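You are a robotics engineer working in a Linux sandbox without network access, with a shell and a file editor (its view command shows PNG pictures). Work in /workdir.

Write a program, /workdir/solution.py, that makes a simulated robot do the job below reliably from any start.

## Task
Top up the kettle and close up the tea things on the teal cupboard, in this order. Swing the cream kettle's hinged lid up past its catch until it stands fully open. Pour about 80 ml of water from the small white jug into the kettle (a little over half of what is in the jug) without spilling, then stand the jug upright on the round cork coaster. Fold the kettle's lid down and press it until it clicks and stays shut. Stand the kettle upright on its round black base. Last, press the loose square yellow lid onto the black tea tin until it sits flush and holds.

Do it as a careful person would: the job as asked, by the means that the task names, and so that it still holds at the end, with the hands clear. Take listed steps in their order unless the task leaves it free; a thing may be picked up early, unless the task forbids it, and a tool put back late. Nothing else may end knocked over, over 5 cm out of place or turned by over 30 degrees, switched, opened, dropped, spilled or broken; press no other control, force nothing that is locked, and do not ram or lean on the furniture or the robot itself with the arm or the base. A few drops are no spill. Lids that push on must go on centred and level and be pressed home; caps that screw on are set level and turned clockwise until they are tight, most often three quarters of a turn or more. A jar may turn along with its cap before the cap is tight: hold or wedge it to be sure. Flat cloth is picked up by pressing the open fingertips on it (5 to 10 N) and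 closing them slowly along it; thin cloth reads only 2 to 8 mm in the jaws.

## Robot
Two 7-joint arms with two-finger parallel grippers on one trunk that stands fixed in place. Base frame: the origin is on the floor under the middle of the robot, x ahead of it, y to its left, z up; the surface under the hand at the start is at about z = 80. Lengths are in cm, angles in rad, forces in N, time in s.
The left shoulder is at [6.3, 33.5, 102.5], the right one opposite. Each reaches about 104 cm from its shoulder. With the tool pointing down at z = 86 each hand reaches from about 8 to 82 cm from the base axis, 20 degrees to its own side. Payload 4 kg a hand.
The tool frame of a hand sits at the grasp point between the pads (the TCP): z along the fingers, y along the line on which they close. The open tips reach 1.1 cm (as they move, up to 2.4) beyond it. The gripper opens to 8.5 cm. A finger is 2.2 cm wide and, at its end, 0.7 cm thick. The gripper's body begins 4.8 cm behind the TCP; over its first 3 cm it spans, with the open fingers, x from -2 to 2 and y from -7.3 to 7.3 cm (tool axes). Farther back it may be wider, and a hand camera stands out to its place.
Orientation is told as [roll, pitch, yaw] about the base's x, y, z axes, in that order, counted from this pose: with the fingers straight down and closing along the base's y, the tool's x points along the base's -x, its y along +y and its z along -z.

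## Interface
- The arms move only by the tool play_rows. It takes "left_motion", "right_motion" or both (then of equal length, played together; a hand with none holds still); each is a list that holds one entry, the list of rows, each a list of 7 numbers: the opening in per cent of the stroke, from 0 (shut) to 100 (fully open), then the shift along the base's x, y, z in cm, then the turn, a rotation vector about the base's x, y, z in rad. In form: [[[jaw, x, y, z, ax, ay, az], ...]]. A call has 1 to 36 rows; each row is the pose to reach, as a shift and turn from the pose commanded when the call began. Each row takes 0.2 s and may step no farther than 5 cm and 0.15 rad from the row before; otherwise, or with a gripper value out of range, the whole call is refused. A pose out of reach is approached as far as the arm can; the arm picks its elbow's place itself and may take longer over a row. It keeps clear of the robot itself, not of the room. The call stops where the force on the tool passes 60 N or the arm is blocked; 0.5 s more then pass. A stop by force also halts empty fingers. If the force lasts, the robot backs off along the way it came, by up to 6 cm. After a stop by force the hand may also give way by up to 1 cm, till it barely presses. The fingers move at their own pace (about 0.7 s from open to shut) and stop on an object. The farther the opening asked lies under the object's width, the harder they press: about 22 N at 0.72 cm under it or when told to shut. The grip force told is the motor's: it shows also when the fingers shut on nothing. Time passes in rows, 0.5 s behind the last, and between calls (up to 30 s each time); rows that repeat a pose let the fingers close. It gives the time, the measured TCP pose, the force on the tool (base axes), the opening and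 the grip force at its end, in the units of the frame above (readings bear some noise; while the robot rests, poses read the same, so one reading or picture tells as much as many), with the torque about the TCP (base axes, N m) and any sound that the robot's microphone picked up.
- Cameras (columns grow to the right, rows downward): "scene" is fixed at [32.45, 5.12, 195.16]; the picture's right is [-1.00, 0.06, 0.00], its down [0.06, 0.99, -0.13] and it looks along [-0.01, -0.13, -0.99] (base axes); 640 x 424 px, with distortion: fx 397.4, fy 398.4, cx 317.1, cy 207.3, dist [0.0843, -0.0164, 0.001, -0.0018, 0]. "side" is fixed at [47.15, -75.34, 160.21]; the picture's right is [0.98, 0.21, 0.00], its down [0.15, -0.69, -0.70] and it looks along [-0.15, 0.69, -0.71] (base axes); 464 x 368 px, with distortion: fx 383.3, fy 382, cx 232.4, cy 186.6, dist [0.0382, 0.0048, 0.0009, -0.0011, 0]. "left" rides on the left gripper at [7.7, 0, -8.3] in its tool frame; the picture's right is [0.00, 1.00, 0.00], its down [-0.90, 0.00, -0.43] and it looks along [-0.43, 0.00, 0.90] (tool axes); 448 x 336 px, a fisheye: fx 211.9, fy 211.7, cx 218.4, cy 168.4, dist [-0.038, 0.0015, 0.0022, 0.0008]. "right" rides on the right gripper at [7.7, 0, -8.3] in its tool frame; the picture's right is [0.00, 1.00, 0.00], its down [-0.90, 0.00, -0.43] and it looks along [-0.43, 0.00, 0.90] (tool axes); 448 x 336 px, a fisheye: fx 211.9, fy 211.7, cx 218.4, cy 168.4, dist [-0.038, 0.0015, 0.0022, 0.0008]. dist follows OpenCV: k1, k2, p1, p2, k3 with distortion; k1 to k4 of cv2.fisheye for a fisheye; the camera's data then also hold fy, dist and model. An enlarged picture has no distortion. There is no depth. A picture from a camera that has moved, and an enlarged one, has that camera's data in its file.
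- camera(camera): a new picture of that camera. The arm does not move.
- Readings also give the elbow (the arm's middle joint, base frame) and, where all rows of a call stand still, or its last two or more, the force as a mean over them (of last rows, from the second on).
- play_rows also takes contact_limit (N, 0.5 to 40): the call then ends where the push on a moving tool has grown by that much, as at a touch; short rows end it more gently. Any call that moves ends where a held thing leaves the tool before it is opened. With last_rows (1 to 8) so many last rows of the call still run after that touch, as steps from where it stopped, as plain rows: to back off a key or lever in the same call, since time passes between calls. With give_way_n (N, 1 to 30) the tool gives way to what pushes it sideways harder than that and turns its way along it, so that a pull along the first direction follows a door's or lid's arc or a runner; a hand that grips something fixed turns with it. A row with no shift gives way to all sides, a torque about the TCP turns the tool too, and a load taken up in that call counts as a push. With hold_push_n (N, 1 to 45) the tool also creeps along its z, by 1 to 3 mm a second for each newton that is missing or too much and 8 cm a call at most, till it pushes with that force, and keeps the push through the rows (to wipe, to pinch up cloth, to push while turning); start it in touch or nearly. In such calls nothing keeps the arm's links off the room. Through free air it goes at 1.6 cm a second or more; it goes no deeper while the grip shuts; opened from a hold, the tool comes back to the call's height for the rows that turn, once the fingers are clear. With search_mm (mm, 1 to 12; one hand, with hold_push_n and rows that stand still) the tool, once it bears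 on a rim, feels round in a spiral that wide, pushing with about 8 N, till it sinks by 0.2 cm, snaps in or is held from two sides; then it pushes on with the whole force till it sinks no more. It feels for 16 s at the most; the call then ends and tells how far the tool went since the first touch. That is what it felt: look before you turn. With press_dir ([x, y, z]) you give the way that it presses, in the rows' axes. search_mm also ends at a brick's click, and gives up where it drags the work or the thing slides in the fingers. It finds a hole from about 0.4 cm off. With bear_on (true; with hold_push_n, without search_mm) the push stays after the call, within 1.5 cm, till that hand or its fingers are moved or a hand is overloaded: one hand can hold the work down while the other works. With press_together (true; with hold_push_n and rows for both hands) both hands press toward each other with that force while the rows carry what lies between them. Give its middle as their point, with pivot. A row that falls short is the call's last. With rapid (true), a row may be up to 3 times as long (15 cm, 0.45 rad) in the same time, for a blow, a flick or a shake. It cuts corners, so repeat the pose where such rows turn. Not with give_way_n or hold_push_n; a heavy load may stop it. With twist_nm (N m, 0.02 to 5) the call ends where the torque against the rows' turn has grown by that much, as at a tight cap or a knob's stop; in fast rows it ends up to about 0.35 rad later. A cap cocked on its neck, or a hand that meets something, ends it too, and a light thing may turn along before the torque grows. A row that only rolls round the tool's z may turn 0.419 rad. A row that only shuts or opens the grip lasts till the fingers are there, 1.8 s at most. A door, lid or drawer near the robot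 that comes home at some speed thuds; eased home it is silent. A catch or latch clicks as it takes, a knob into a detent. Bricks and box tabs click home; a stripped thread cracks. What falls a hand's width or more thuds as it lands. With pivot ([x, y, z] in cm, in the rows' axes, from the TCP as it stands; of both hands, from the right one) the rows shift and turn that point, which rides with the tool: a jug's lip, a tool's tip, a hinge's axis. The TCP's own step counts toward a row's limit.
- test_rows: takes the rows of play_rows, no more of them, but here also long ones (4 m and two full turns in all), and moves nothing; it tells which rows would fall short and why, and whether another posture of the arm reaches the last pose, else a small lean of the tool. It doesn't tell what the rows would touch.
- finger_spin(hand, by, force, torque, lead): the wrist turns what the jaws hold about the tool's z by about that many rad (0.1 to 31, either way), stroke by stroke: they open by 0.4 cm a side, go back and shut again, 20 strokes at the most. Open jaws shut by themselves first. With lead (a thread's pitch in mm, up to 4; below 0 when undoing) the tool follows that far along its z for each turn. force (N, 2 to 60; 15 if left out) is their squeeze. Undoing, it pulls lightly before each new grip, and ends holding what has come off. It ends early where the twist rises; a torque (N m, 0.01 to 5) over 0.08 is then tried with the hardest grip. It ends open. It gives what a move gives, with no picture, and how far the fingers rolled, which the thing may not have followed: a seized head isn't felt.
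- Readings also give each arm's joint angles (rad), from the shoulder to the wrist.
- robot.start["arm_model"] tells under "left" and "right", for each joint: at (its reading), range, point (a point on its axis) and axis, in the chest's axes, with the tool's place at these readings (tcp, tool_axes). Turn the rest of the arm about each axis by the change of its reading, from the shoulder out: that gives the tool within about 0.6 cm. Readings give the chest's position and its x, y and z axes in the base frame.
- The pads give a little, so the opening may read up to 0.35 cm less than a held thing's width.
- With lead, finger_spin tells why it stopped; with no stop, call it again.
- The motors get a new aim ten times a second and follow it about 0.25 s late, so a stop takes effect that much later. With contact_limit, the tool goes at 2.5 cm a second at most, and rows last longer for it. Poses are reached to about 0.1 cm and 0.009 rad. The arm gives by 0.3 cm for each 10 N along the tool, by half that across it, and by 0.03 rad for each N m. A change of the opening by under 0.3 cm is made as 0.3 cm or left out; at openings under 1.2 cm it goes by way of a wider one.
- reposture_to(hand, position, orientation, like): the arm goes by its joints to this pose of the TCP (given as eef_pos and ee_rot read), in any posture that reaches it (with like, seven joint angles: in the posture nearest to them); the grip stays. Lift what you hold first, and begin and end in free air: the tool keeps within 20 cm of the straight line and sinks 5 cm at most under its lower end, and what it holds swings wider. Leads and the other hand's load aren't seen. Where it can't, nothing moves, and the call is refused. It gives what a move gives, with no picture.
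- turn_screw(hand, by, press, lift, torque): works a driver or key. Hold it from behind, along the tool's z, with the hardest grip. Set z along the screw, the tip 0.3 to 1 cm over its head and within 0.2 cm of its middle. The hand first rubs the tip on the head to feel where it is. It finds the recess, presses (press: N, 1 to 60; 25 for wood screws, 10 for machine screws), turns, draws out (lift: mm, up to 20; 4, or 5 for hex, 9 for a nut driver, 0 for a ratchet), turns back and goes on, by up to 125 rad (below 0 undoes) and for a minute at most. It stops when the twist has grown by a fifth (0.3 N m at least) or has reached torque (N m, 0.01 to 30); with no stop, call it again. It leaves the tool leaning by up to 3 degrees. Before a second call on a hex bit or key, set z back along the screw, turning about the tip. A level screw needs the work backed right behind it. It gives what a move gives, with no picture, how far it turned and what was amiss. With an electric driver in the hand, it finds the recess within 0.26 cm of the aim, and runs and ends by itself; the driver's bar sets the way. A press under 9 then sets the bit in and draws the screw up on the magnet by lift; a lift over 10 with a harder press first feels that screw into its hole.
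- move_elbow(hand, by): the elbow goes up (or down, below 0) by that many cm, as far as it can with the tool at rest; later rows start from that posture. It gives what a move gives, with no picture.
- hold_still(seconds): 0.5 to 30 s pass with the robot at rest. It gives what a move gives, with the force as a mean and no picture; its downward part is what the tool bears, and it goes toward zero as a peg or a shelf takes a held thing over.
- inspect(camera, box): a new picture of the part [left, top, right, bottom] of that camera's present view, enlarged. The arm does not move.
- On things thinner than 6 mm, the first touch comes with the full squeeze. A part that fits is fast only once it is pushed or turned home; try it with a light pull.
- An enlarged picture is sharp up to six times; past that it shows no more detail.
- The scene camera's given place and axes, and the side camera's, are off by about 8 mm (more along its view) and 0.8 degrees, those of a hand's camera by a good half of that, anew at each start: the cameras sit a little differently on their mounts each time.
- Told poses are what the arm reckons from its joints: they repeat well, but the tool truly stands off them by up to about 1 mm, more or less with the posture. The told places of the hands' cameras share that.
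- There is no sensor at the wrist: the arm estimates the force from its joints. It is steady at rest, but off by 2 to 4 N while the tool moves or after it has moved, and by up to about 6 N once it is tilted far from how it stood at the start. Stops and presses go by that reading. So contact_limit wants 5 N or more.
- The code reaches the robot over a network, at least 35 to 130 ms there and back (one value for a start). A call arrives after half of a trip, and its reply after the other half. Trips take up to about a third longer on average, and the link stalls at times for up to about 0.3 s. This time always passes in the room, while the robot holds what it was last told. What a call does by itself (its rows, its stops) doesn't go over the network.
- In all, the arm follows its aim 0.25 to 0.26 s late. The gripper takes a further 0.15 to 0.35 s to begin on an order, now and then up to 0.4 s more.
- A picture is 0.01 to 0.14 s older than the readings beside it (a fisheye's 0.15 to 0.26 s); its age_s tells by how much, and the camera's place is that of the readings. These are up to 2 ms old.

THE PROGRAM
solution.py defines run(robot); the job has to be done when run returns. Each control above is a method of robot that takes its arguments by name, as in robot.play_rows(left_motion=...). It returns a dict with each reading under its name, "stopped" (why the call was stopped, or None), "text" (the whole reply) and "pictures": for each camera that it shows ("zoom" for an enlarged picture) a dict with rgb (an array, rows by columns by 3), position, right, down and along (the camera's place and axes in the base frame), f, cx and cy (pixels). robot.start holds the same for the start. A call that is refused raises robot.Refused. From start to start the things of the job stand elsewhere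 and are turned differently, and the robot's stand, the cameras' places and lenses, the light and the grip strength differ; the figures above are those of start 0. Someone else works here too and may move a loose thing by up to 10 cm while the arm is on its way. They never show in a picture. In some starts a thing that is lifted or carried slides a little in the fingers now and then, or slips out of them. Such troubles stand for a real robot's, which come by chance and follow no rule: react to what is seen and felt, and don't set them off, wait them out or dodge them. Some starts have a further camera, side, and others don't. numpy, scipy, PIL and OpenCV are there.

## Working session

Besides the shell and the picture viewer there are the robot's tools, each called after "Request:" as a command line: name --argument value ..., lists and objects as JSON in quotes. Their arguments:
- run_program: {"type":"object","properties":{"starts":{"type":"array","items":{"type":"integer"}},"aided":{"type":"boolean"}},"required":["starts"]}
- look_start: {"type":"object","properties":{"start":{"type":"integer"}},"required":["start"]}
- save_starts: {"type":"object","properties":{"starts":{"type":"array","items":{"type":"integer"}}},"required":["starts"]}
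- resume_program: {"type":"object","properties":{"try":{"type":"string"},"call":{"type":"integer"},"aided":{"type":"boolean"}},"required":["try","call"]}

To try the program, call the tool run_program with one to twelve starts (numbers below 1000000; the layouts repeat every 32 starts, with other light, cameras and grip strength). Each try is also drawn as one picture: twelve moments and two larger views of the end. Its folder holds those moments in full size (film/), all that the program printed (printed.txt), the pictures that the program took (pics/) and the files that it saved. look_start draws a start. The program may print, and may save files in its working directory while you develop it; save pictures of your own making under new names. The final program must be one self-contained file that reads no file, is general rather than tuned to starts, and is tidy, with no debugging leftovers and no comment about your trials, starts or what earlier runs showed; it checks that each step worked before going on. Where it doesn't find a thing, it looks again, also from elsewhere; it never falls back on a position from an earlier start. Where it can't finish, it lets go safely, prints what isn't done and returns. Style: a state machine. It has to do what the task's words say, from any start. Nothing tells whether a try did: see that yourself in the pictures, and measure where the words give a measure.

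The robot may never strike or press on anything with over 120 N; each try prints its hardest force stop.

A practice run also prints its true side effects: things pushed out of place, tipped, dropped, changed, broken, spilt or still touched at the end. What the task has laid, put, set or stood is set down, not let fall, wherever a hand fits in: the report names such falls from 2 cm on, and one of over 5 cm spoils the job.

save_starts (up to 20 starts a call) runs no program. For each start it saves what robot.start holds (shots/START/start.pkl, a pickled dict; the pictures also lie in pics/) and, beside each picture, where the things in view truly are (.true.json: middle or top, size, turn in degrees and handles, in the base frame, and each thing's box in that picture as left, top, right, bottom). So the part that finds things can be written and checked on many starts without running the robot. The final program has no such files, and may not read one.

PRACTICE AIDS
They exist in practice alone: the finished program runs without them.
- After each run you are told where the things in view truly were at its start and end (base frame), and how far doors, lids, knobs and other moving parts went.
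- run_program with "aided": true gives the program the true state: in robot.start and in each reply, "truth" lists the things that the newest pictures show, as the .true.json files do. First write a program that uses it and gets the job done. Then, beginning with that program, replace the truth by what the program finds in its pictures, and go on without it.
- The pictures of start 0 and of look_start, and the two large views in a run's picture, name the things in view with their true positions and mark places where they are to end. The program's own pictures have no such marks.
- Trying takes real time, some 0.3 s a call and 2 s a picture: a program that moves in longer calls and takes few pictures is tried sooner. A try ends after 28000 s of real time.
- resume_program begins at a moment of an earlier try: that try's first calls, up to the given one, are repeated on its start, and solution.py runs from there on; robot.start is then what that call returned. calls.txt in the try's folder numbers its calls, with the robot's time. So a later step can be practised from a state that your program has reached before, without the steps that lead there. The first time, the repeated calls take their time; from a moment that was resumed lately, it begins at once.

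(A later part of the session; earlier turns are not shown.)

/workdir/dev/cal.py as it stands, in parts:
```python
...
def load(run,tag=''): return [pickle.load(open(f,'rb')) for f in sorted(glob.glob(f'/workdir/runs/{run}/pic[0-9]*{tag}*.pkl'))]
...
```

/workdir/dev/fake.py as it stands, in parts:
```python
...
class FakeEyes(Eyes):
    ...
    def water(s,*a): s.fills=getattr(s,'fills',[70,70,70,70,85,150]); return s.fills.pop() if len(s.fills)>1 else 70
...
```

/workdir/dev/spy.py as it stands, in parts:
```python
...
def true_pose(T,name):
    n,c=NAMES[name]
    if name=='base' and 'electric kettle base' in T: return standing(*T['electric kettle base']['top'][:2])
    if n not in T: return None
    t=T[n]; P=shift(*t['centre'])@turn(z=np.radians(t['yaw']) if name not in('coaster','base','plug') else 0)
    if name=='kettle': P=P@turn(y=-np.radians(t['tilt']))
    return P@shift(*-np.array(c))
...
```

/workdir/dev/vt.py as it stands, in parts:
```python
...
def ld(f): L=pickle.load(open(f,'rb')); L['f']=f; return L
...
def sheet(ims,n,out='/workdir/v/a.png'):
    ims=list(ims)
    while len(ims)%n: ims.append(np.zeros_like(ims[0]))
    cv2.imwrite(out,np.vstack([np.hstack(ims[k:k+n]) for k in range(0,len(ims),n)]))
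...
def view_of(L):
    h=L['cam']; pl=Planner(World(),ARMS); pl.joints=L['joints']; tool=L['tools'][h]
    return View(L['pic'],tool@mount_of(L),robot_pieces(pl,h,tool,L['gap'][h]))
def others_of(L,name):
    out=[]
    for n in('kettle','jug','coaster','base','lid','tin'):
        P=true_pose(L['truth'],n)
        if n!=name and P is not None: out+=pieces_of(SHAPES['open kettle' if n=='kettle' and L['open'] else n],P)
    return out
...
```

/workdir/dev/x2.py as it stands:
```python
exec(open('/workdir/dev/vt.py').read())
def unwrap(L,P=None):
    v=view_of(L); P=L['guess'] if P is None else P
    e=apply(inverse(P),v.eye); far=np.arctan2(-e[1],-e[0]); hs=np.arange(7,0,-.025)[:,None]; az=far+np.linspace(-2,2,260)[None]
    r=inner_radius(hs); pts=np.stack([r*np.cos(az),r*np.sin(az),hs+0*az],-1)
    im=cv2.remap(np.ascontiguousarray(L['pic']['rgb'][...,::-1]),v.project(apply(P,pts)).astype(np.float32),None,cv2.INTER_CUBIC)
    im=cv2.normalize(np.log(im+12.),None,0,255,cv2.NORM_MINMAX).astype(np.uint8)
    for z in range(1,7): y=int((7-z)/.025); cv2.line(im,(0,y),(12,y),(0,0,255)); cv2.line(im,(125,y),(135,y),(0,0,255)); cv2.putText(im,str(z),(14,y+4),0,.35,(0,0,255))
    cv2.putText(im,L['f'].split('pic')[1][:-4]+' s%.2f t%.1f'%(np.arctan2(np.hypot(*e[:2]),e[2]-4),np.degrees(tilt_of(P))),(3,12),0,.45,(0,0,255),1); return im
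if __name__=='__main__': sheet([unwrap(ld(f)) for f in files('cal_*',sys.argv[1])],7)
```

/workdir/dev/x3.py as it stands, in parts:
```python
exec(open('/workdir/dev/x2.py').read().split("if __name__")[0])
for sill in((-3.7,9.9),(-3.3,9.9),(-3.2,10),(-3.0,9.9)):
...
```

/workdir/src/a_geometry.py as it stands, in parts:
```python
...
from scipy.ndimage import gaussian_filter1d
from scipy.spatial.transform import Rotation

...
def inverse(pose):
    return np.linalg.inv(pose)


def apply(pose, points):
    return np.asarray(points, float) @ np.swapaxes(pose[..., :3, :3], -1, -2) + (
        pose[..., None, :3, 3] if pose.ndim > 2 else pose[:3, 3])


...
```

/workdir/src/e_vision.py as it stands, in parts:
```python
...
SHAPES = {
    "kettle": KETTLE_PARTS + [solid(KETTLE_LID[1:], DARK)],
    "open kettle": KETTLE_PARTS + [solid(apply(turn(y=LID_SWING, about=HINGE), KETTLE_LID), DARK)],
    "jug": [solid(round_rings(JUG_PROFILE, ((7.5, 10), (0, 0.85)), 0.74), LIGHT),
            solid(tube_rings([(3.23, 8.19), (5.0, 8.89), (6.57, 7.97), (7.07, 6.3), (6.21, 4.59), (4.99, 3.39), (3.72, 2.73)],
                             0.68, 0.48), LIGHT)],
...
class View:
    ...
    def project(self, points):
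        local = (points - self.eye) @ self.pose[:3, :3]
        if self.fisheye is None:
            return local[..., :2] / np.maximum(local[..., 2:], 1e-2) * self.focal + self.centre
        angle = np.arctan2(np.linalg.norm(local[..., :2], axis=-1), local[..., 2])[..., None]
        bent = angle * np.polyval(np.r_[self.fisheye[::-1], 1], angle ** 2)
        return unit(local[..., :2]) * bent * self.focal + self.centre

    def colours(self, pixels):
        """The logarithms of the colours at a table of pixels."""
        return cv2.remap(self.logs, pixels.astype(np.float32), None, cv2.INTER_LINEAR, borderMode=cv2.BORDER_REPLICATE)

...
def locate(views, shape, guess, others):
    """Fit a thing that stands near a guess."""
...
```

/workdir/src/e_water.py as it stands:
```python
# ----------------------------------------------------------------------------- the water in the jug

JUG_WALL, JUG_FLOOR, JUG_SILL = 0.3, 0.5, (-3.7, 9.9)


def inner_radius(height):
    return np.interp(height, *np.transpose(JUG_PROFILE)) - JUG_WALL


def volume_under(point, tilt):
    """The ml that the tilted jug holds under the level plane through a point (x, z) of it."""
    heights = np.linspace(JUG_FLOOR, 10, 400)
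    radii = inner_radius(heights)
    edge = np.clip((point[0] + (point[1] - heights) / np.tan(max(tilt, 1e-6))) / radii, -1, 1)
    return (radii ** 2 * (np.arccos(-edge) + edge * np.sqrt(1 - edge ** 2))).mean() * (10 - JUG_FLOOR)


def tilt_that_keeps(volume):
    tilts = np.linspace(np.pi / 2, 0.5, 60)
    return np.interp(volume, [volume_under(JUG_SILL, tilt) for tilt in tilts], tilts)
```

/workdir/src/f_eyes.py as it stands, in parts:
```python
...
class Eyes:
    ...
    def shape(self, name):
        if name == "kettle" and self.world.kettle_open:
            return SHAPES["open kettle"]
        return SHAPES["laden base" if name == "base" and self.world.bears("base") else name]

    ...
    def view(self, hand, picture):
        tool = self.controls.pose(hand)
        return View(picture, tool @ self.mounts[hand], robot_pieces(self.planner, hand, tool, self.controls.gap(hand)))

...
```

```bash
cd /workdir; cat runs/026_start66/log.txt | cut -c1-150 | head -120
```

```text
survey call 0 t0
arrange call 22 t41
   008 l study_jug (32.1 3.5 80.0 y-92 t0) s0.93/80 err [ 0.01 -0.17  0.  ] y-1 true tilt 0
   009 l study_kettle (56.8 -12.7 80.0 y178 t0) s0.82/117 err [ 0.01 -0.19  0.  ] y0 true tilt 0
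   010 r correction_kettle (56.9 -12.5 80.0 y178 t0) s0.93/94 err [0.06 0.01 0.  ] y0 true tilt 0
arrange call 37 t105
   011 r study_jug (32.1 3.8 80.0 y-92 t0) s0.87/89 err [0.   0.11 0.  ] y-1 true tilt 0
   012 r study_kettle (52.6 -11.9 80.0 y-91 t0) s0.84/87 err [0.09 0.08 0.  ] y0 true tilt 0
   013 r correction_jug (31.9 3.8 80.0 y-92 t0) s0.96/83 err [-0.11  0.12  0.  ] y-1 true tilt 0
   014 r held_jug (31.9 3.9 81.9 y-92 t0) moved 0.1/0 gap 6.16 err [-0.    0.08 -0.02] y-1 true tilt 0
   015 r held_jug (32.1 3.8 82.0 y150 t0) moved 0.0/0 gap 6.16 err [ 0.1  -0.02 -0.08] y-0 true tilt 0
arrange call 56 t155
   016 r study_jug (32.0 3.8 80.0 y150 t0) s0.90/90 err [ 0.06 -0.04  0.  ] y0 true tilt 0
   017 r study_kettle (52.6 -12.0 80.0 y-91 t0) s0.88/85 err [0.1  0.05 0.  ] y0 true tilt 0
open_lid call 63 t168
   018 r correction_kettle (52.5 -11.9 80.0 y-91 t0) s0.89/84 err [-0.05  0.14  0.  ] y0 true tilt 0
   019 r study_kettle (52.6 -11.9 80.0 y-91 t0) s0.86/130 err [0.02 0.08 0.  ] y0 true tilt 0
   020 r study_coaster (33.1 25.6 80.0 y6 t0) s1.00/48 err [-0.09  0.15  0.  ] y0 true tilt 0
take_jug call 78 t203
   021 l correction_jug (32.0 3.7 80.0 y150 t0) s0.95/94 err [ 0.09 -0.05  0.  ] y-0 true tilt 0
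   022 l held_jug (32.1 3.7 81.9 y151 t0) moved 0.1/1 gap 7.13 err [ 0.   -0.12  0.01] y-0 true tilt 0
pour call 86 t221
   023 l correction_kettle (52.6 -12.0 80.0 y-92 t0) s0.81/50 err [-0.05 -0.    0.  ] y-1 true tilt 0
   024 l held_jug (43.9 -12.1 102.2 y-166 t0) moved 0.0/0 gap 7.13 err [ 0.12 -0.17  0.08] y0 true tilt 0
   025 l held_jug (43.8 -12.1 102.2 y-167 t0) moved 0.0/0 gap 7.13 err [ 0.03 -0.06  0.08] y-0 true tilt 1
set_jug call 94 t248
   026 l held_jug (33.1 25.5 82.6 y126 t0) moved 0.1/0 gap 7.13 err [ 0.02 -0.1   0.01] y-0 true tilt 0
centre_jug call 101 t266
   027 l study_jug (33.1 25.6 80.6 y127 t0) s0.95/98 err [ 0.07 -0.04  0.  ] y-0 true tilt 0
   028 l confirm_coaster (33.2 25.3 80.0 y6 t0) s1.00/30 err [ 0.03 -0.06  0.  ] y0 true tilt 0
close_lid call 106 t275
   029 r correction_kettle (52.5 -11.9 80.0 y-91 t0) s0.93/137 err [-0.05  0.09  0.  ] y0 true tilt 0
     ~ 112 heard: click
   030 r study_kettle (52.5 -11.7 80.0 y-91 t0) s0.91/83 err [-0.06  0.18  0.  ] y0 true tilt 0
move_kettle call 117 t300
   031 r study_base (57.6 -42.7 80.0 y30 t0) s0.86/48 err [0.19 0.24 0.  ] y0 true tilt 0
   032 r correction_kettle (52.5 -11.8 80.0 y-91 t0) s0.84/112 err [-0.06  0.13  0.  ] y0 true tilt 0
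   033 r held_kettle (52.4 -14.9 87.4 y-91 t31) moved 0.7/2 gap 2.37 err [-0.03  0.07  0.01] y0 true tilt 31
   034 r held_kettle (57.7 -41.7 87.3 y-105 t31) moved 0.0/0 gap 2.37 err [-0.13  0.07  0.06] y0 true tilt 31
     ~ 133 stopped in row 19 (right hand): the force on the tool changed by as much as was asked; the commanded pose now lies on the row's line, as fa
centre_kettle call 135 t349
   035 r study_kettle (57.5 -42.5 81.6 y-105 t0) s0.81/152 err [-0.11  0.22 -0.  ] y1 true tilt 0
   036 l confirm_base (57.6 -42.7 80.0 y30 t0) s0.93/22 err [0.19 0.24 0.  ] y0 true tilt 0
set_lid call 141 t359
   037 l study_tin (52.9 5.4 80.0 y-16 t0) s1.00/64 err [ 0.08 -0.17  0.03] y0 true tilt 0
   038 l study_lid (46.2 27.0 80.0 y88 t0) s0.87/94 err [ 0.17 -0.02  0.  ] y-2 true tilt 0
   039 l correction_lid (46.1 27.0 80.0 y89 t0) s0.95/85 err [ 0.12 -0.02  0.  ] y-1 true tilt 0
   040 l held_lid (46.1 26.9 82.9 y89 t0) moved 0.0/1 gap 8.17 err [ 0.08 -0.07  0.02] y-1 true tilt 0
   041 r correction_tin (52.9 5.4 80.0 y-16 t0) s1.00/23 err [ 0.08 -0.17  0.03] y0 true tilt 0
   042 l held_lid (52.9 5.5 93.1 y75 t0) moved 0.0/0 gap 8.17 err [ 0.11 -0.14 -0.01] y-1 true tilt 0
   043 l confirm_lid (52.9 5.5 90.1 y74 t0) s0.93/89 err [ 0.05 -0.02  0.19] y-1 true tilt 0
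press_lid call 165 t405
     ~ 168 heard: snap
   044 l study_lid (52.9 5.5 89.7 y74 t2) s0.92/71 err [ 0.15 -0.13 -0.05] y-1 true tilt 0
```

```bash
cd /workdir; sed -i 's/JUG_WALL, JUG_FLOOR, JUG_SILL = .*/JUG_WALL, JUG_FLOOR, JUG_SILL = 0.38, 0.5, (-3.15, 10.0)/' src/e_water.py; cat > dev/x5.py <<'E'
exec(open('/workdir/dev/x2.py').read().split("if __name__")[0])
ims=[]
for f in sorted(glob.glob('/workdir/runs/02[1-6]_*/pic*_jug.pkl')):
    L=ld(f)
    if 'held' in f or L['pic']['rgb'].shape[0]<100: continue
    P=true_pose(L['truth'],'jug')
    if P is None: continue
    v=view_of(L); e=apply(inverse(P),v.eye); s=np.arctan2(np.hypot(*e[:2]),e[2]-4)
    if s<.33 or 'dist' in L['pic']: continue
    r=locate([v],SHAPES['jug'],P,others_of(L,'jug'))
    print(f[14:],L['state'],'%.2f'%s,'%.0f'%np.linalg.norm(e),'%.2f'%r.support)
    im=unwrap(L,r.pose); cv2.putText(im,f[14:25],(3,26),0,.45,(0,0,255)); ims.append(im)
print(len(ims)); sheet(ims[:28],7)
E
OMP_NUM_THREADS=1 python dev/x5.py
```

```text
021_start64/pic018_reach_jug.pkl take_jug 0.52 25 0.90
021_start65/pic018_reach_jug.pkl take_jug 0.65 24 0.97
021_start65/pic024_reach_jug.pkl centre_jug 0.34 27 0.95
021_start66/pic018_reach_jug.pkl arrange_jug 0.34 28 0.99
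021_start66/pic022_reach_jug.pkl take_jug 0.52 25 0.95
021_start68/pic014_reach_jug.pkl arrange_jug 0.36 28 0.96
021_start68/pic018_reach_jug.pkl take_jug 0.50 25 0.88
021_start71/pic014_reach_jug.pkl arrange_jug 0.34 28 0.96
021_start71/pic018_reach_jug.pkl take_jug 0.53 25 0.94
021_start74/pic014_reach_jug.pkl arrange_jug 0.34 27 0.99
021_start74/pic018_reach_jug.pkl take_jug 0.42 24 0.95
021_start75/pic018_reach_jug.pkl arrange_jug 0.35 27 0.91
021_start75/pic022_reach_jug.pkl take_jug 0.79 24 0.86
023_start66/pic014_correction_jug.pkl arrange 0.34 28 1.00
023_start66/pic022_correction_jug.pkl take_jug 0.52 25 0.96
023_start66/pic028_study_jug.pkl centre_jug 0.62 30 0.97
023_start67/pic017_correction_jug.pkl take_jug 0.41 24 0.96
023_start67/pic023_study_jug.pkl centre_jug 0.56 28 0.95
023_start70/pic022_correction_jug.pkl take_jug 0.62 23 0.91
023_start70/pic028_study_jug.pkl centre_jug 0.56 28 0.92
023_start72/pic019_correction_jug.pkl take_jug 0.67 23 0.87
023_start72/pic025_study_jug.pkl centre_jug 0.58 28 0.94
023_start74/pic011_correction_jug.pkl arrange 0.33 27 0.99
023_start74/pic019_correction_jug.pkl take_jug 0.80 23 0.96
023_start74/pic027_correction_jug.pkl centre_jug 0.33 27 0.28
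023_start74/pic033_study_jug.pkl centre_jug 0.63 29 0.19
023_start74/pic035_correction_jug.pkl centre_jug 0.33 27 0.30
023_start74/pic041_study_jug.pkl centre_jug 0.63 29 0.19
023_start74/pic043_correction_jug.pkl centre_jug 0.33 27 0.29
023_start74/pic049_study_jug.pkl centre_jug 0.64 29 0.25
023_start74/pic051_correction_jug.pkl centre_jug 0.33 27 0.20
023_start74/pic057_study_jug.pkl centre_jug 0.62 29 0.23
023_start74/pic059_correction_jug.pkl centre_jug 0.34 27 0.29
023_start74/pic065_study_jug.pkl centre_jug 0.61 29 0.19
023_start74/pic067_correction_jug.pkl centre_jug 0.34 27 0.26
023_start80/pic019_correction_jug.pkl take_jug 0.42 25 0.96
023_start80/pic025_study_jug.pkl centre_jug 0.54 28 1.00
023_start82/pic019_correction_jug.pkl take_jug 0.64 23 0.97
023_start82/pic025_study_jug.pkl centre_jug 0.47 27 0.98
023_start82/pic030_study_jug.pkl centre_jug 0.57 29 0.98
023_start85/pic011_correction_jug.pkl arrange 0.35 27 0.99
023_start85/pic019_correction_jug.pkl take_jug 0.51 24 0.95
023_start85/pic025_study_jug.pkl centre_jug 0.61 29 0.98
023_start88/pic011_correction_jug.pkl arrange 0.34 27 1.00
023_start88/pic019_correction_jug.pkl take_jug 0.53 24 0.92
023_start88/pic025_study_jug.pkl centre_jug 0.60 29 0.95
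026_start66/pic013_correction_jug.pkl arrange 0.34 28 0.98
026_start66/pic021_correction_jug.pkl take_jug 0.41 25 0.94
026_start66/pic027_study_jug.pkl centre_jug 0.48 30 0.95
026_start76/pic010_correction_jug.pkl arrange 0.35 28 1.00
026_start76/pic018_correction_jug.pkl take_jug 0.66 24 0.97
026_start76/pic024_study_jug.pkl centre_jug 0.46 29 0.97
52
```

View /workdir/v/a.png

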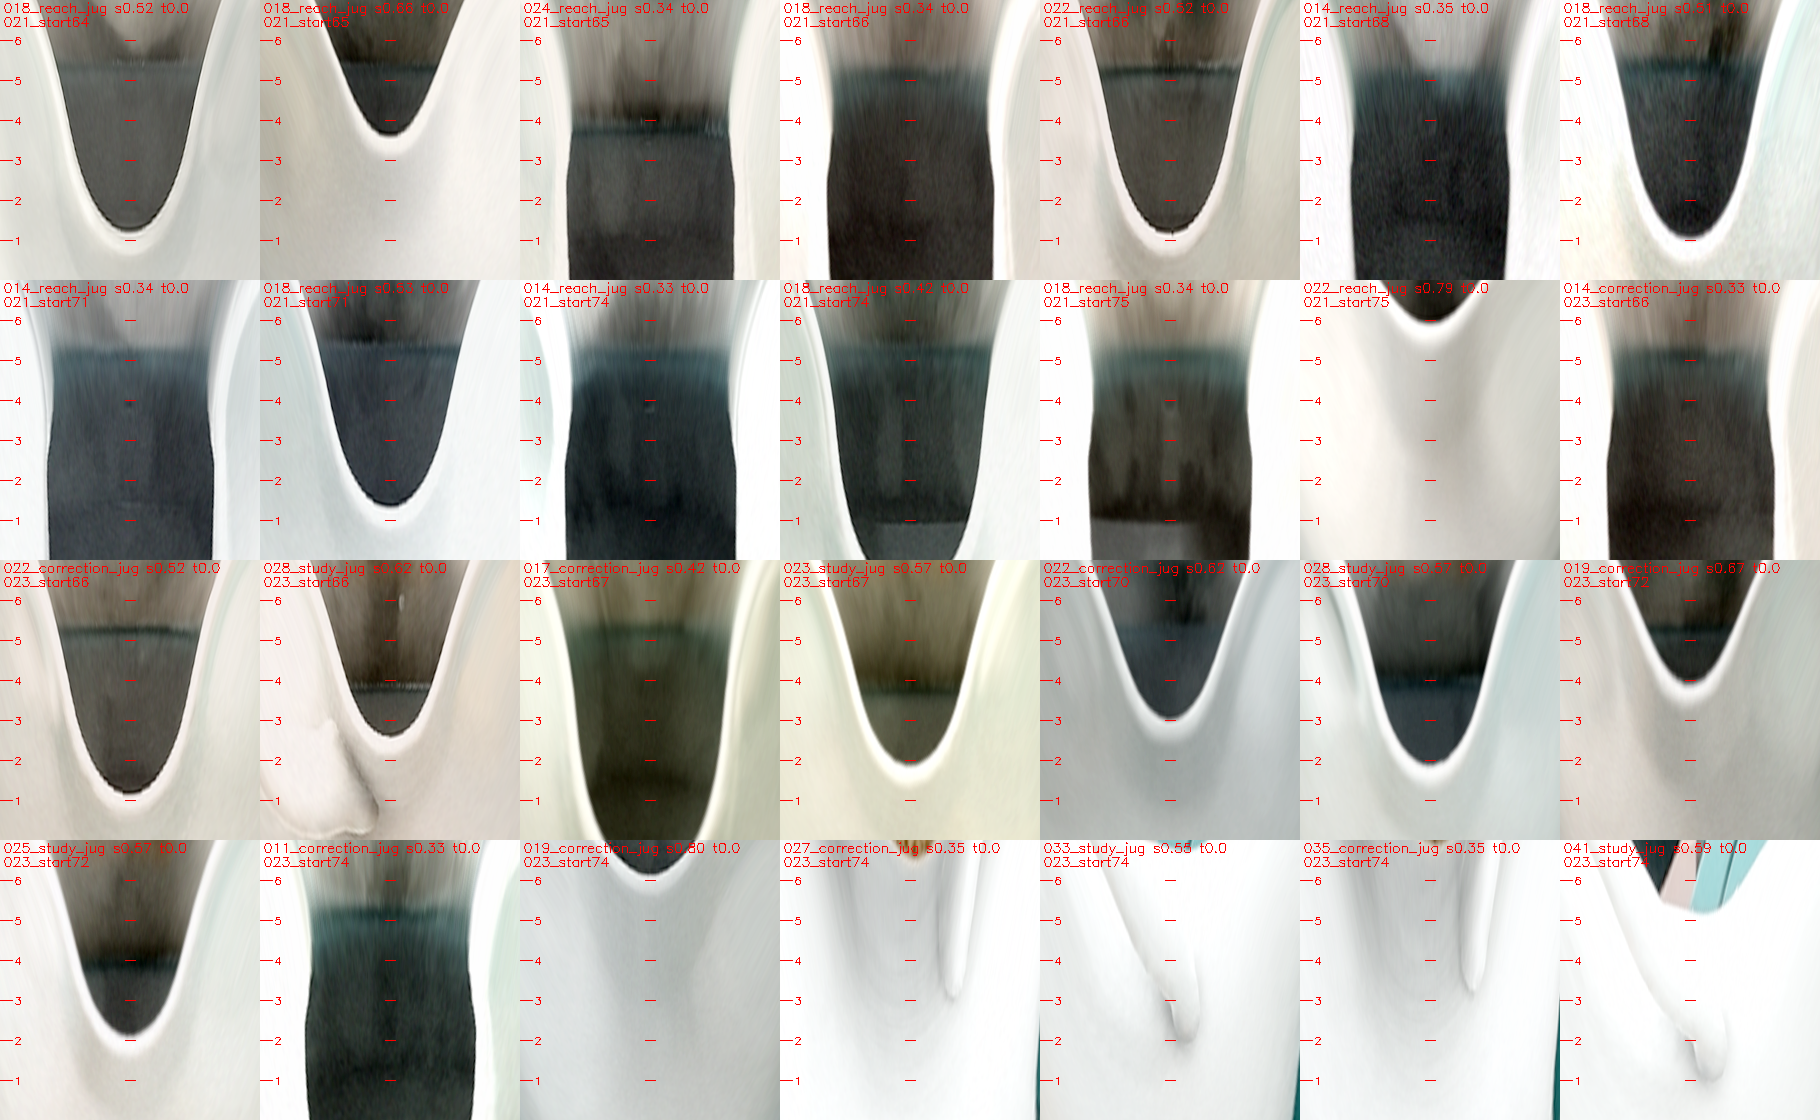

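```bash
cd /workdir; cat > dev/x6.py <<'E'
exec(open('/workdir/dev/x2.py').read().split("if __name__")[0])
data=[]
for f in sorted(glob.glob('/workdir/runs/02[1-6]_*/pic*_jug.pkl')):
    L=ld(f)
    if 'held' in f or L['pic']['rgb'].shape[0]<100: continue
    P=true_pose(L['truth'],'jug')
    if P is None: continue
    v=view_of(L); e=apply(inverse(P),v.eye); s=np.arctan2(np.hypot(*e[:2]),e[2]-4)
    if s<.33 or s>.7 or 'dist' in L['pic']: continue
    r=locate([v],SHAPES['jug'],P,others_of(L,'jug'))
    if r.support>.6: data.append((f,r.pose,s))
pickle.dump(data,open('/workdir/v/water.pkl','wb'))
E
OMP_NUM_THREADS=1 python dev/x6.py
cat >> src/e_water.py <<'E'

def water_seen(view, jug):
    """The ml in the upright jug, from where its far wall turns from warm white to bluish. None if that is not seen."""
    eye = apply(inverse(jug), view.eye)
    heights, sides = np.arange(1.2, 8.0, 0.025)[:, None], np.arctan2(-eye[1], -eye[0]) + np.linspace(-0.7, 0.7, 60)
    wall = np.stack(np.broadcast_arrays(inner_radius(heights) * np.cos(sides), inner_radius(heights) * np.sin(sides), heights), axis=-1)
    at_rim = wall + (eye - wall) * (JUG_SILL[1] - wall[..., 2:]) / (eye[2] - wall[..., 2:])
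    open_to_view = np.linalg.norm(at_rim[..., :2], axis=-1) < inner_radius(JUG_SILL[1]) - 0.2
    warmth = view.colours(view.project(apply(jug, wall))) @ (1, -0.5, -0.5)
    steps = (gaussian_filter1d(warmth, 4, axis=0, order=1) * open_to_view).sum(axis=1) / (open_to_view.sum(axis=1) + 10)
    return heights[:,0],steps
E
cat > dev/x7.py <<'E'
exec(open('/workdir/dev/x2.py').read().split("if __name__")[0])
ims=[]
for f,P,s in pickle.load(open('/workdir/v/water.pkl','rb')):
    L=ld(f); v=view_of(L); h,st=water_seen(v,P); im=unwrap(L,P)
    cv2.polylines(im,[np.c_[200+st*4000,(7-h)/.025].astype(np.int32)],False,(0,160,0),1)
    k=st.argmax(); far=abs(h-h[k])>.5
    print(f[14:],'s%.2f'%s,'h %.2f peak %.4f second %.4f'%(h[k],st[k],st[far].max())); ims.append(im)
sheet(ims[14:42],7)
E
OMP_NUM_THREADS=1 python dev/x7.py
```

```text
021_start64/pic018_reach_jug.pkl s0.52 h 5.50 peak 0.0029 second 0.0006
021_start65/pic018_reach_jug.pkl s0.65 h 5.45 peak 0.0038 second 0.0003
021_start65/pic024_reach_jug.pkl s0.34 h 3.97 peak 0.0028 second 0.0013
021_start66/pic018_reach_jug.pkl s0.34 h 5.35 peak 0.0028 second 0.0008
021_start66/pic022_reach_jug.pkl s0.52 h 5.40 peak 0.0035 second 0.0010
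021_start68/pic014_reach_jug.pkl s0.36 h 5.30 peak 0.0025 second 0.0007
021_start68/pic018_reach_jug.pkl s0.50 h 5.57 peak 0.0029 second 0.0003
021_start71/pic014_reach_jug.pkl s0.34 h 5.35 peak 0.0033 second 0.0007
021_start71/pic018_reach_jug.pkl s0.53 h 5.45 peak 0.0028 second 0.0007
021_start74/pic014_reach_jug.pkl s0.34 h 5.32 peak 0.0028 second 0.0007
021_start74/pic018_reach_jug.pkl s0.42 h 5.42 peak 0.0028 second 0.0013
021_start75/pic018_reach_jug.pkl s0.35 h 5.35 peak 0.0025 second 0.0007
023_start66/pic014_correction_jug.pkl s0.34 h 5.35 peak 0.0028 second 0.0006
023_start66/pic022_correction_jug.pkl s0.52 h 5.40 peak 0.0038 second 0.0002
023_start66/pic028_study_jug.pkl s0.62 h 3.92 peak 0.0038 second 0.0018
023_start67/pic017_correction_jug.pkl s0.41 h 5.45 peak 0.0029 second 0.0004
023_start67/pic023_study_jug.pkl s0.56 h 3.90 peak 0.0032 second 0.0017
023_start70/pic022_correction_jug.pkl s0.62 h 5.42 peak 0.0028 second 0.0004
023_start70/pic028_study_jug.pkl s0.56 h 4.07 peak 0.0032 second 0.0022
023_start72/pic019_correction_jug.pkl s0.67 h 5.40 peak 0.0036 second 0.0002
023_start72/pic025_study_jug.pkl s0.58 h 4.07 peak 0.0033 second 0.0019
023_start74/pic011_correction_jug.pkl s0.33 h 5.37 peak 0.0027 second 0.0007
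023_start80/pic019_correction_jug.pkl s0.42 h 5.40 peak 0.0032 second 0.0012
023_start80/pic025_study_jug.pkl s0.54 h 3.95 peak 0.0028 second 0.0022
023_start82/pic019_correction_jug.pkl s0.64 h 5.45 peak 0.0031 second 0.0003
023_start82/pic025_study_jug.pkl s0.47 h 3.50 peak 0.0024 second 0.0015
023_start82/pic030_study_jug.pkl s0.57 h 3.47 peak 0.0028 second 0.0021
023_start85/pic011_correction_jug.pkl s0.35 h 5.37 peak 0.0025 second 0.0007
023_start85/pic019_correction_jug.pkl s0.51 h 5.45 peak 0.0029 second 0.0002
023_start85/pic025_study_jug.pkl s0.61 h 6.47 peak 0.0021 second 0.0020
023_start88/pic011_correction_jug.pkl s0.34 h 5.37 peak 0.0025 second 0.0006
023_start88/pic019_correction_jug.pkl s0.53 h 5.50 peak 0.0029 second 0.0009
023_start88/pic025_study_jug.pkl s0.60 h 4.02 peak 0.0025 second 0.0024
026_start66/pic013_correction_jug.pkl s0.34 h 5.35 peak 0.0034 second 0.0005
026_start66/pic021_correction_jug.pkl s0.41 h 5.37 peak 0.0039 second 0.0002
026_start66/pic027_study_jug.pkl s0.48 h 3.85 peak 0.0035 second 0.0025
026_start76/pic010_correction_jug.pkl s0.35 h 5.32 peak 0.0030 second 0.0004
026_start76/pic018_correction_jug.pkl s0.66 h 5.40 peak 0.0044 second 0.0003
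026_start76/pic024_study_jug.pkl s0.46 h 3.12 peak 0.0031 second 0.0029
```

View /workdir/v/a.png

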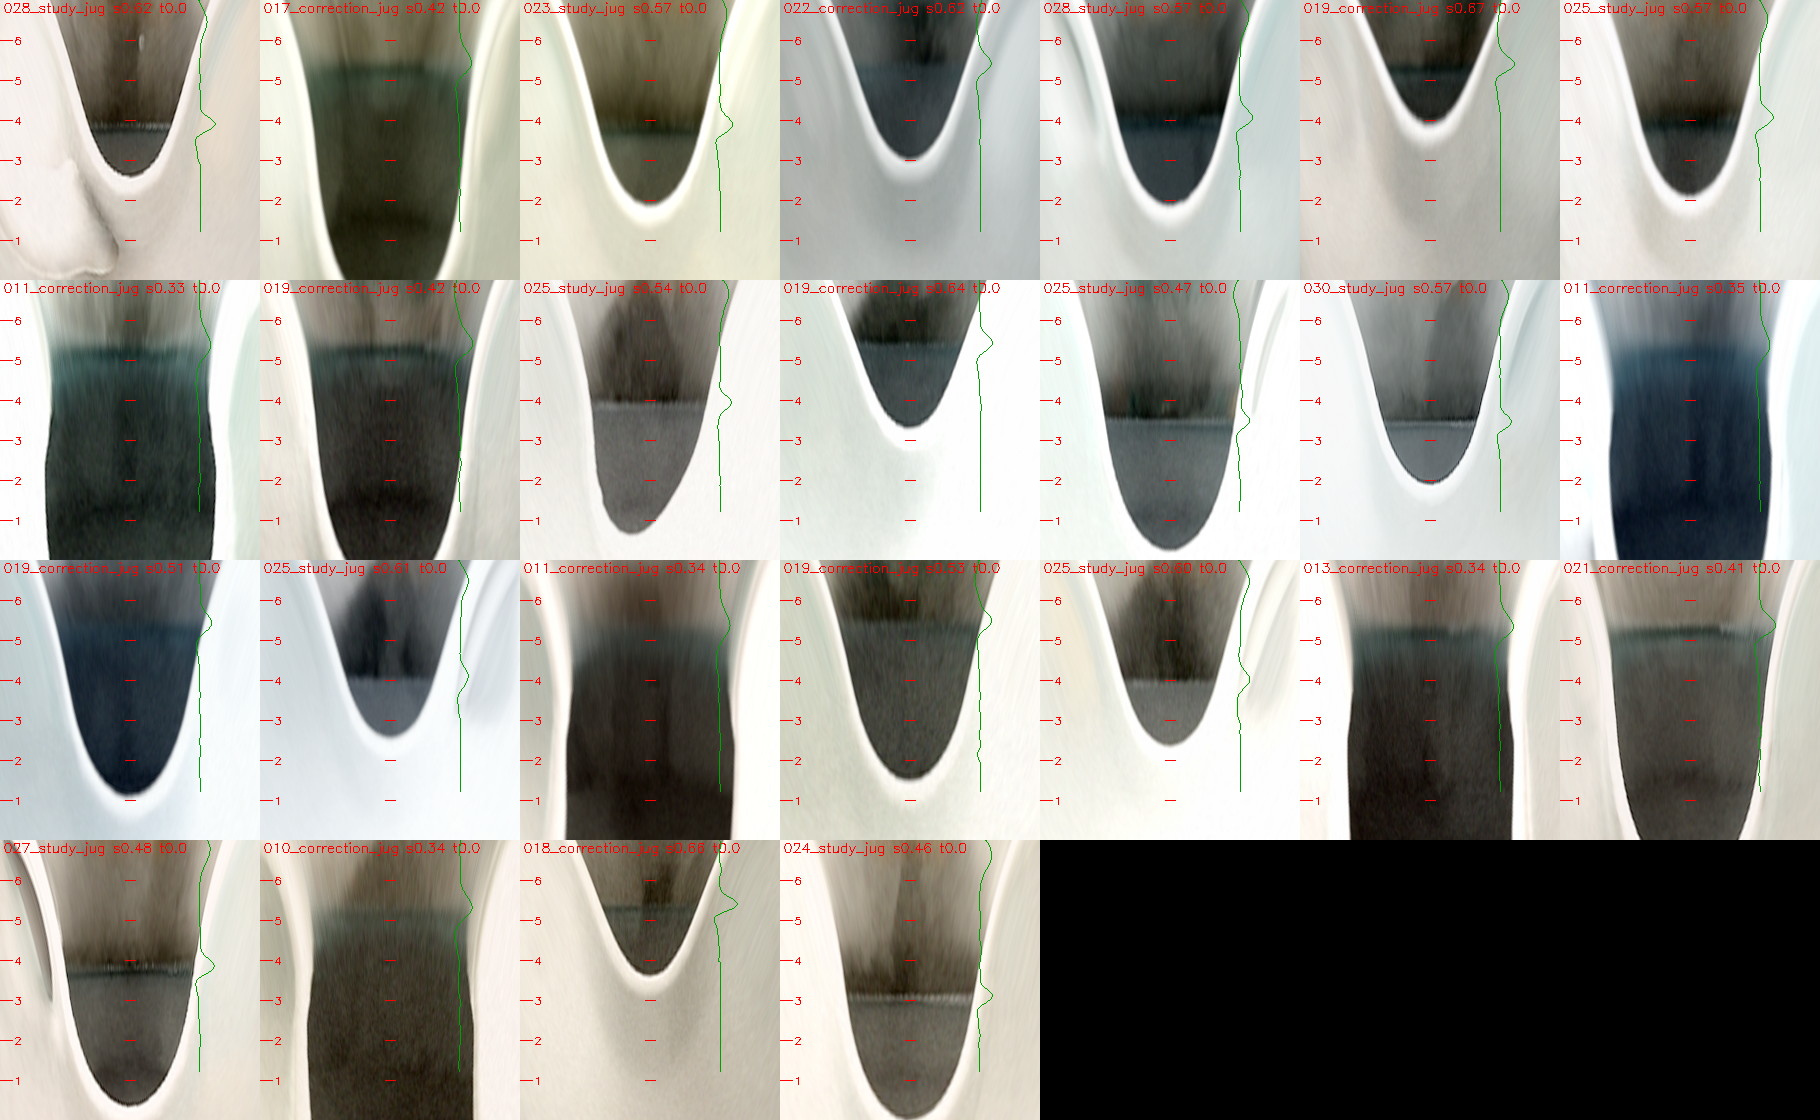

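```bash
cd /workdir; python - <<'E'
import re
def sub(path,a,b,n=1):
    s=open(path).read(); assert s.count(a)>=1,(path,a); open(path,'w').write(s.replace(a,b) if n==0 else s.replace(a,b,n))
p='src/e_water.py'; s=open(p).read()
s=s[:s.index('\ndef water_seen')]
s=s.replace("JUG_WALL, JUG_FLOOR, JUG_SILL = 0.38, 0.5, (-3.15, 10.0)","JUG_WALL, JUG_FLOOR, JUG_SILL, MENISCUS = 0.38, 0.5, (-3.15, 10.0), 0.27")
s+='''
def water_seen(view, jug):
    """The ml in the upright jug, from where its far wall turns from warm white to bluish. None if that is not seen."""
    eye = apply(inverse(jug), view.eye)
    levels = np.arange(1.2, 8.0, 0.025)
    heights, sides = np.meshgrid(levels, np.arctan2(-eye[1], -eye[0]) + np.linspace(-0.7, 0.7, 60))
    wall = np.dstack([inner_radius(heights) * np.cos(sides), inner_radius(heights) * np.sin(sides), heights])
    at_rim = wall + (eye - wall) * (JUG_SILL[1] - wall[..., 2:]) / (eye[2] - wall[..., 2:])
    seen = np.linalg.norm(at_rim[..., :2], axis=-1) < inner_radius(JUG_SILL[1]) - 0.2
    warmth = view.colours(view.project(apply(jug, wall))) @ (1, -0.5, -0.5)
    rise = (gaussian_filter1d(warmth, 4, order=1) * seen).sum(axis=0) / (seen.sum(axis=0) + 10)
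    lines, _ = find_peaks(rise, height=max(0.0013, 0.6 * rise.max()))
    return volume_under((0, levels[lines[0]] - MENISCUS), 0) if len(lines) else None


'''
open(p,'w').write(s)
sub('src/a_geometry.py',"from scipy.spatial","from scipy.signal import find_peaks\nfrom scipy.spatial")
E
cat > dev/x7.py <<'E'
exec(open('/workdir/dev/x2.py').read().split("if __name__")[0])
print([ (f[14:25]+'/'+f.split('pic')[1][:3], round(water_seen(view_of(ld(f)),P) or -1)) for f,P,s in pickle.load(open('/workdir/v/water.pkl','rb'))])
for v in (160,140,120,100,80,60,40): print(v, np.degrees(tilt_that_keeps(v)).round(1))
E
OMP_NUM_THREADS=1 python dev/x7.py; grep -n -A12 "^pour" runs/026_start76/log.txt | cut -c1-150
```

```text
[('021_start64/018', 143), ('021_start65/018', 142), ('021_start65/024', 91), ('021_start66/018', 139), ('021_start66/022', 140), ('021_start68/014', 137), ('021_start68/018', 146), ('021_start71/014', 139), ('021_start71/018', 142), ('021_start74/014', 138), ('021_start74/018', 141), ('021_start75/018', 139), ('023_start66/014', 139), ('023_start66/022', 140), ('023_start66/028', 89), ('023_start67/017', 142), ('023_start67/023', 89), ('023_start70/022', 141), ('023_start70/028', 95), ('023_start72/019', 140), ('023_start72/025', 95), ('023_start74/011', 140), ('023_start80/019', 140), ('023_start80/025', 90), ('023_start82/019', 142), ('023_start82/025', 74), ('023_start82/030', 74), ('023_start85/011', 140), ('023_start85/019', 142), ('023_start85/025', 95), ('023_start88/011', 140), ('023_start88/019', 143), ('023_start88/025', 93), ('026_start66/013', 139), ('026_start66/021', 140), ('026_start66/027', 87), ('026_start76/010', 138), ('026_start76/018', 140), ('026_start76/024', 61)]
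160 50.8
140 55.2
120 59.2
100 62.9
80 66.7
60 70.7
40 75.2
18:pour call 69 t174
19-   020 l correction_kettle (61.4 -5.1 80.0 y2 t0) s0.85/48 err [0.07 0.05 0.  ] y0 true tilt 0
20-   021 l held_jug (53.6 -10.0 102.0 y-147 t3) moved 0.3/3 gap 6.75 err [ 0.23 -0.15  0.42] y1 true tilt 8 !!
21-   022 l held_jug (53.4 -9.9 102.1 y-147 t1) moved 0.1/1 gap 6.75 err [ 0.19 -0.2   0.3 ] y2 true tilt 11 !!
22-set_jug call 77 t202
23-   023 l held_jug (48.5 28.4 82.6 y180 t2) moved 0.2/2 gap 6.75 err [ 0.13 -0.28  0.29] y3 true tilt 14 !!
24-     ~ 80 stopped in row 7 (left hand): the force on the tool changed by as much as was asked; the commanded pose now lies on the row's line, as fa
25-centre_jug call 84 t218
26-   024 l study_jug (47.9 28.7 80.6 y-164 t0) s0.97/96 err [0.02 0.04 0.  ] y-1 true tilt 0
27-   025 l confirm_coaster (48.3 28.2 80.0 y150 t0) s1.00/31 err [-0.07 -0.03  0.  ] y0 true tilt 0
28-close_lid call 90 t228
29-   026 r correction_kettle (61.4 -5.1 80.0 y3 t0) s0.85/108 err [0.12 0.03 0.  ] y1 true tilt 0
30-     ~ 96 heard: click
```

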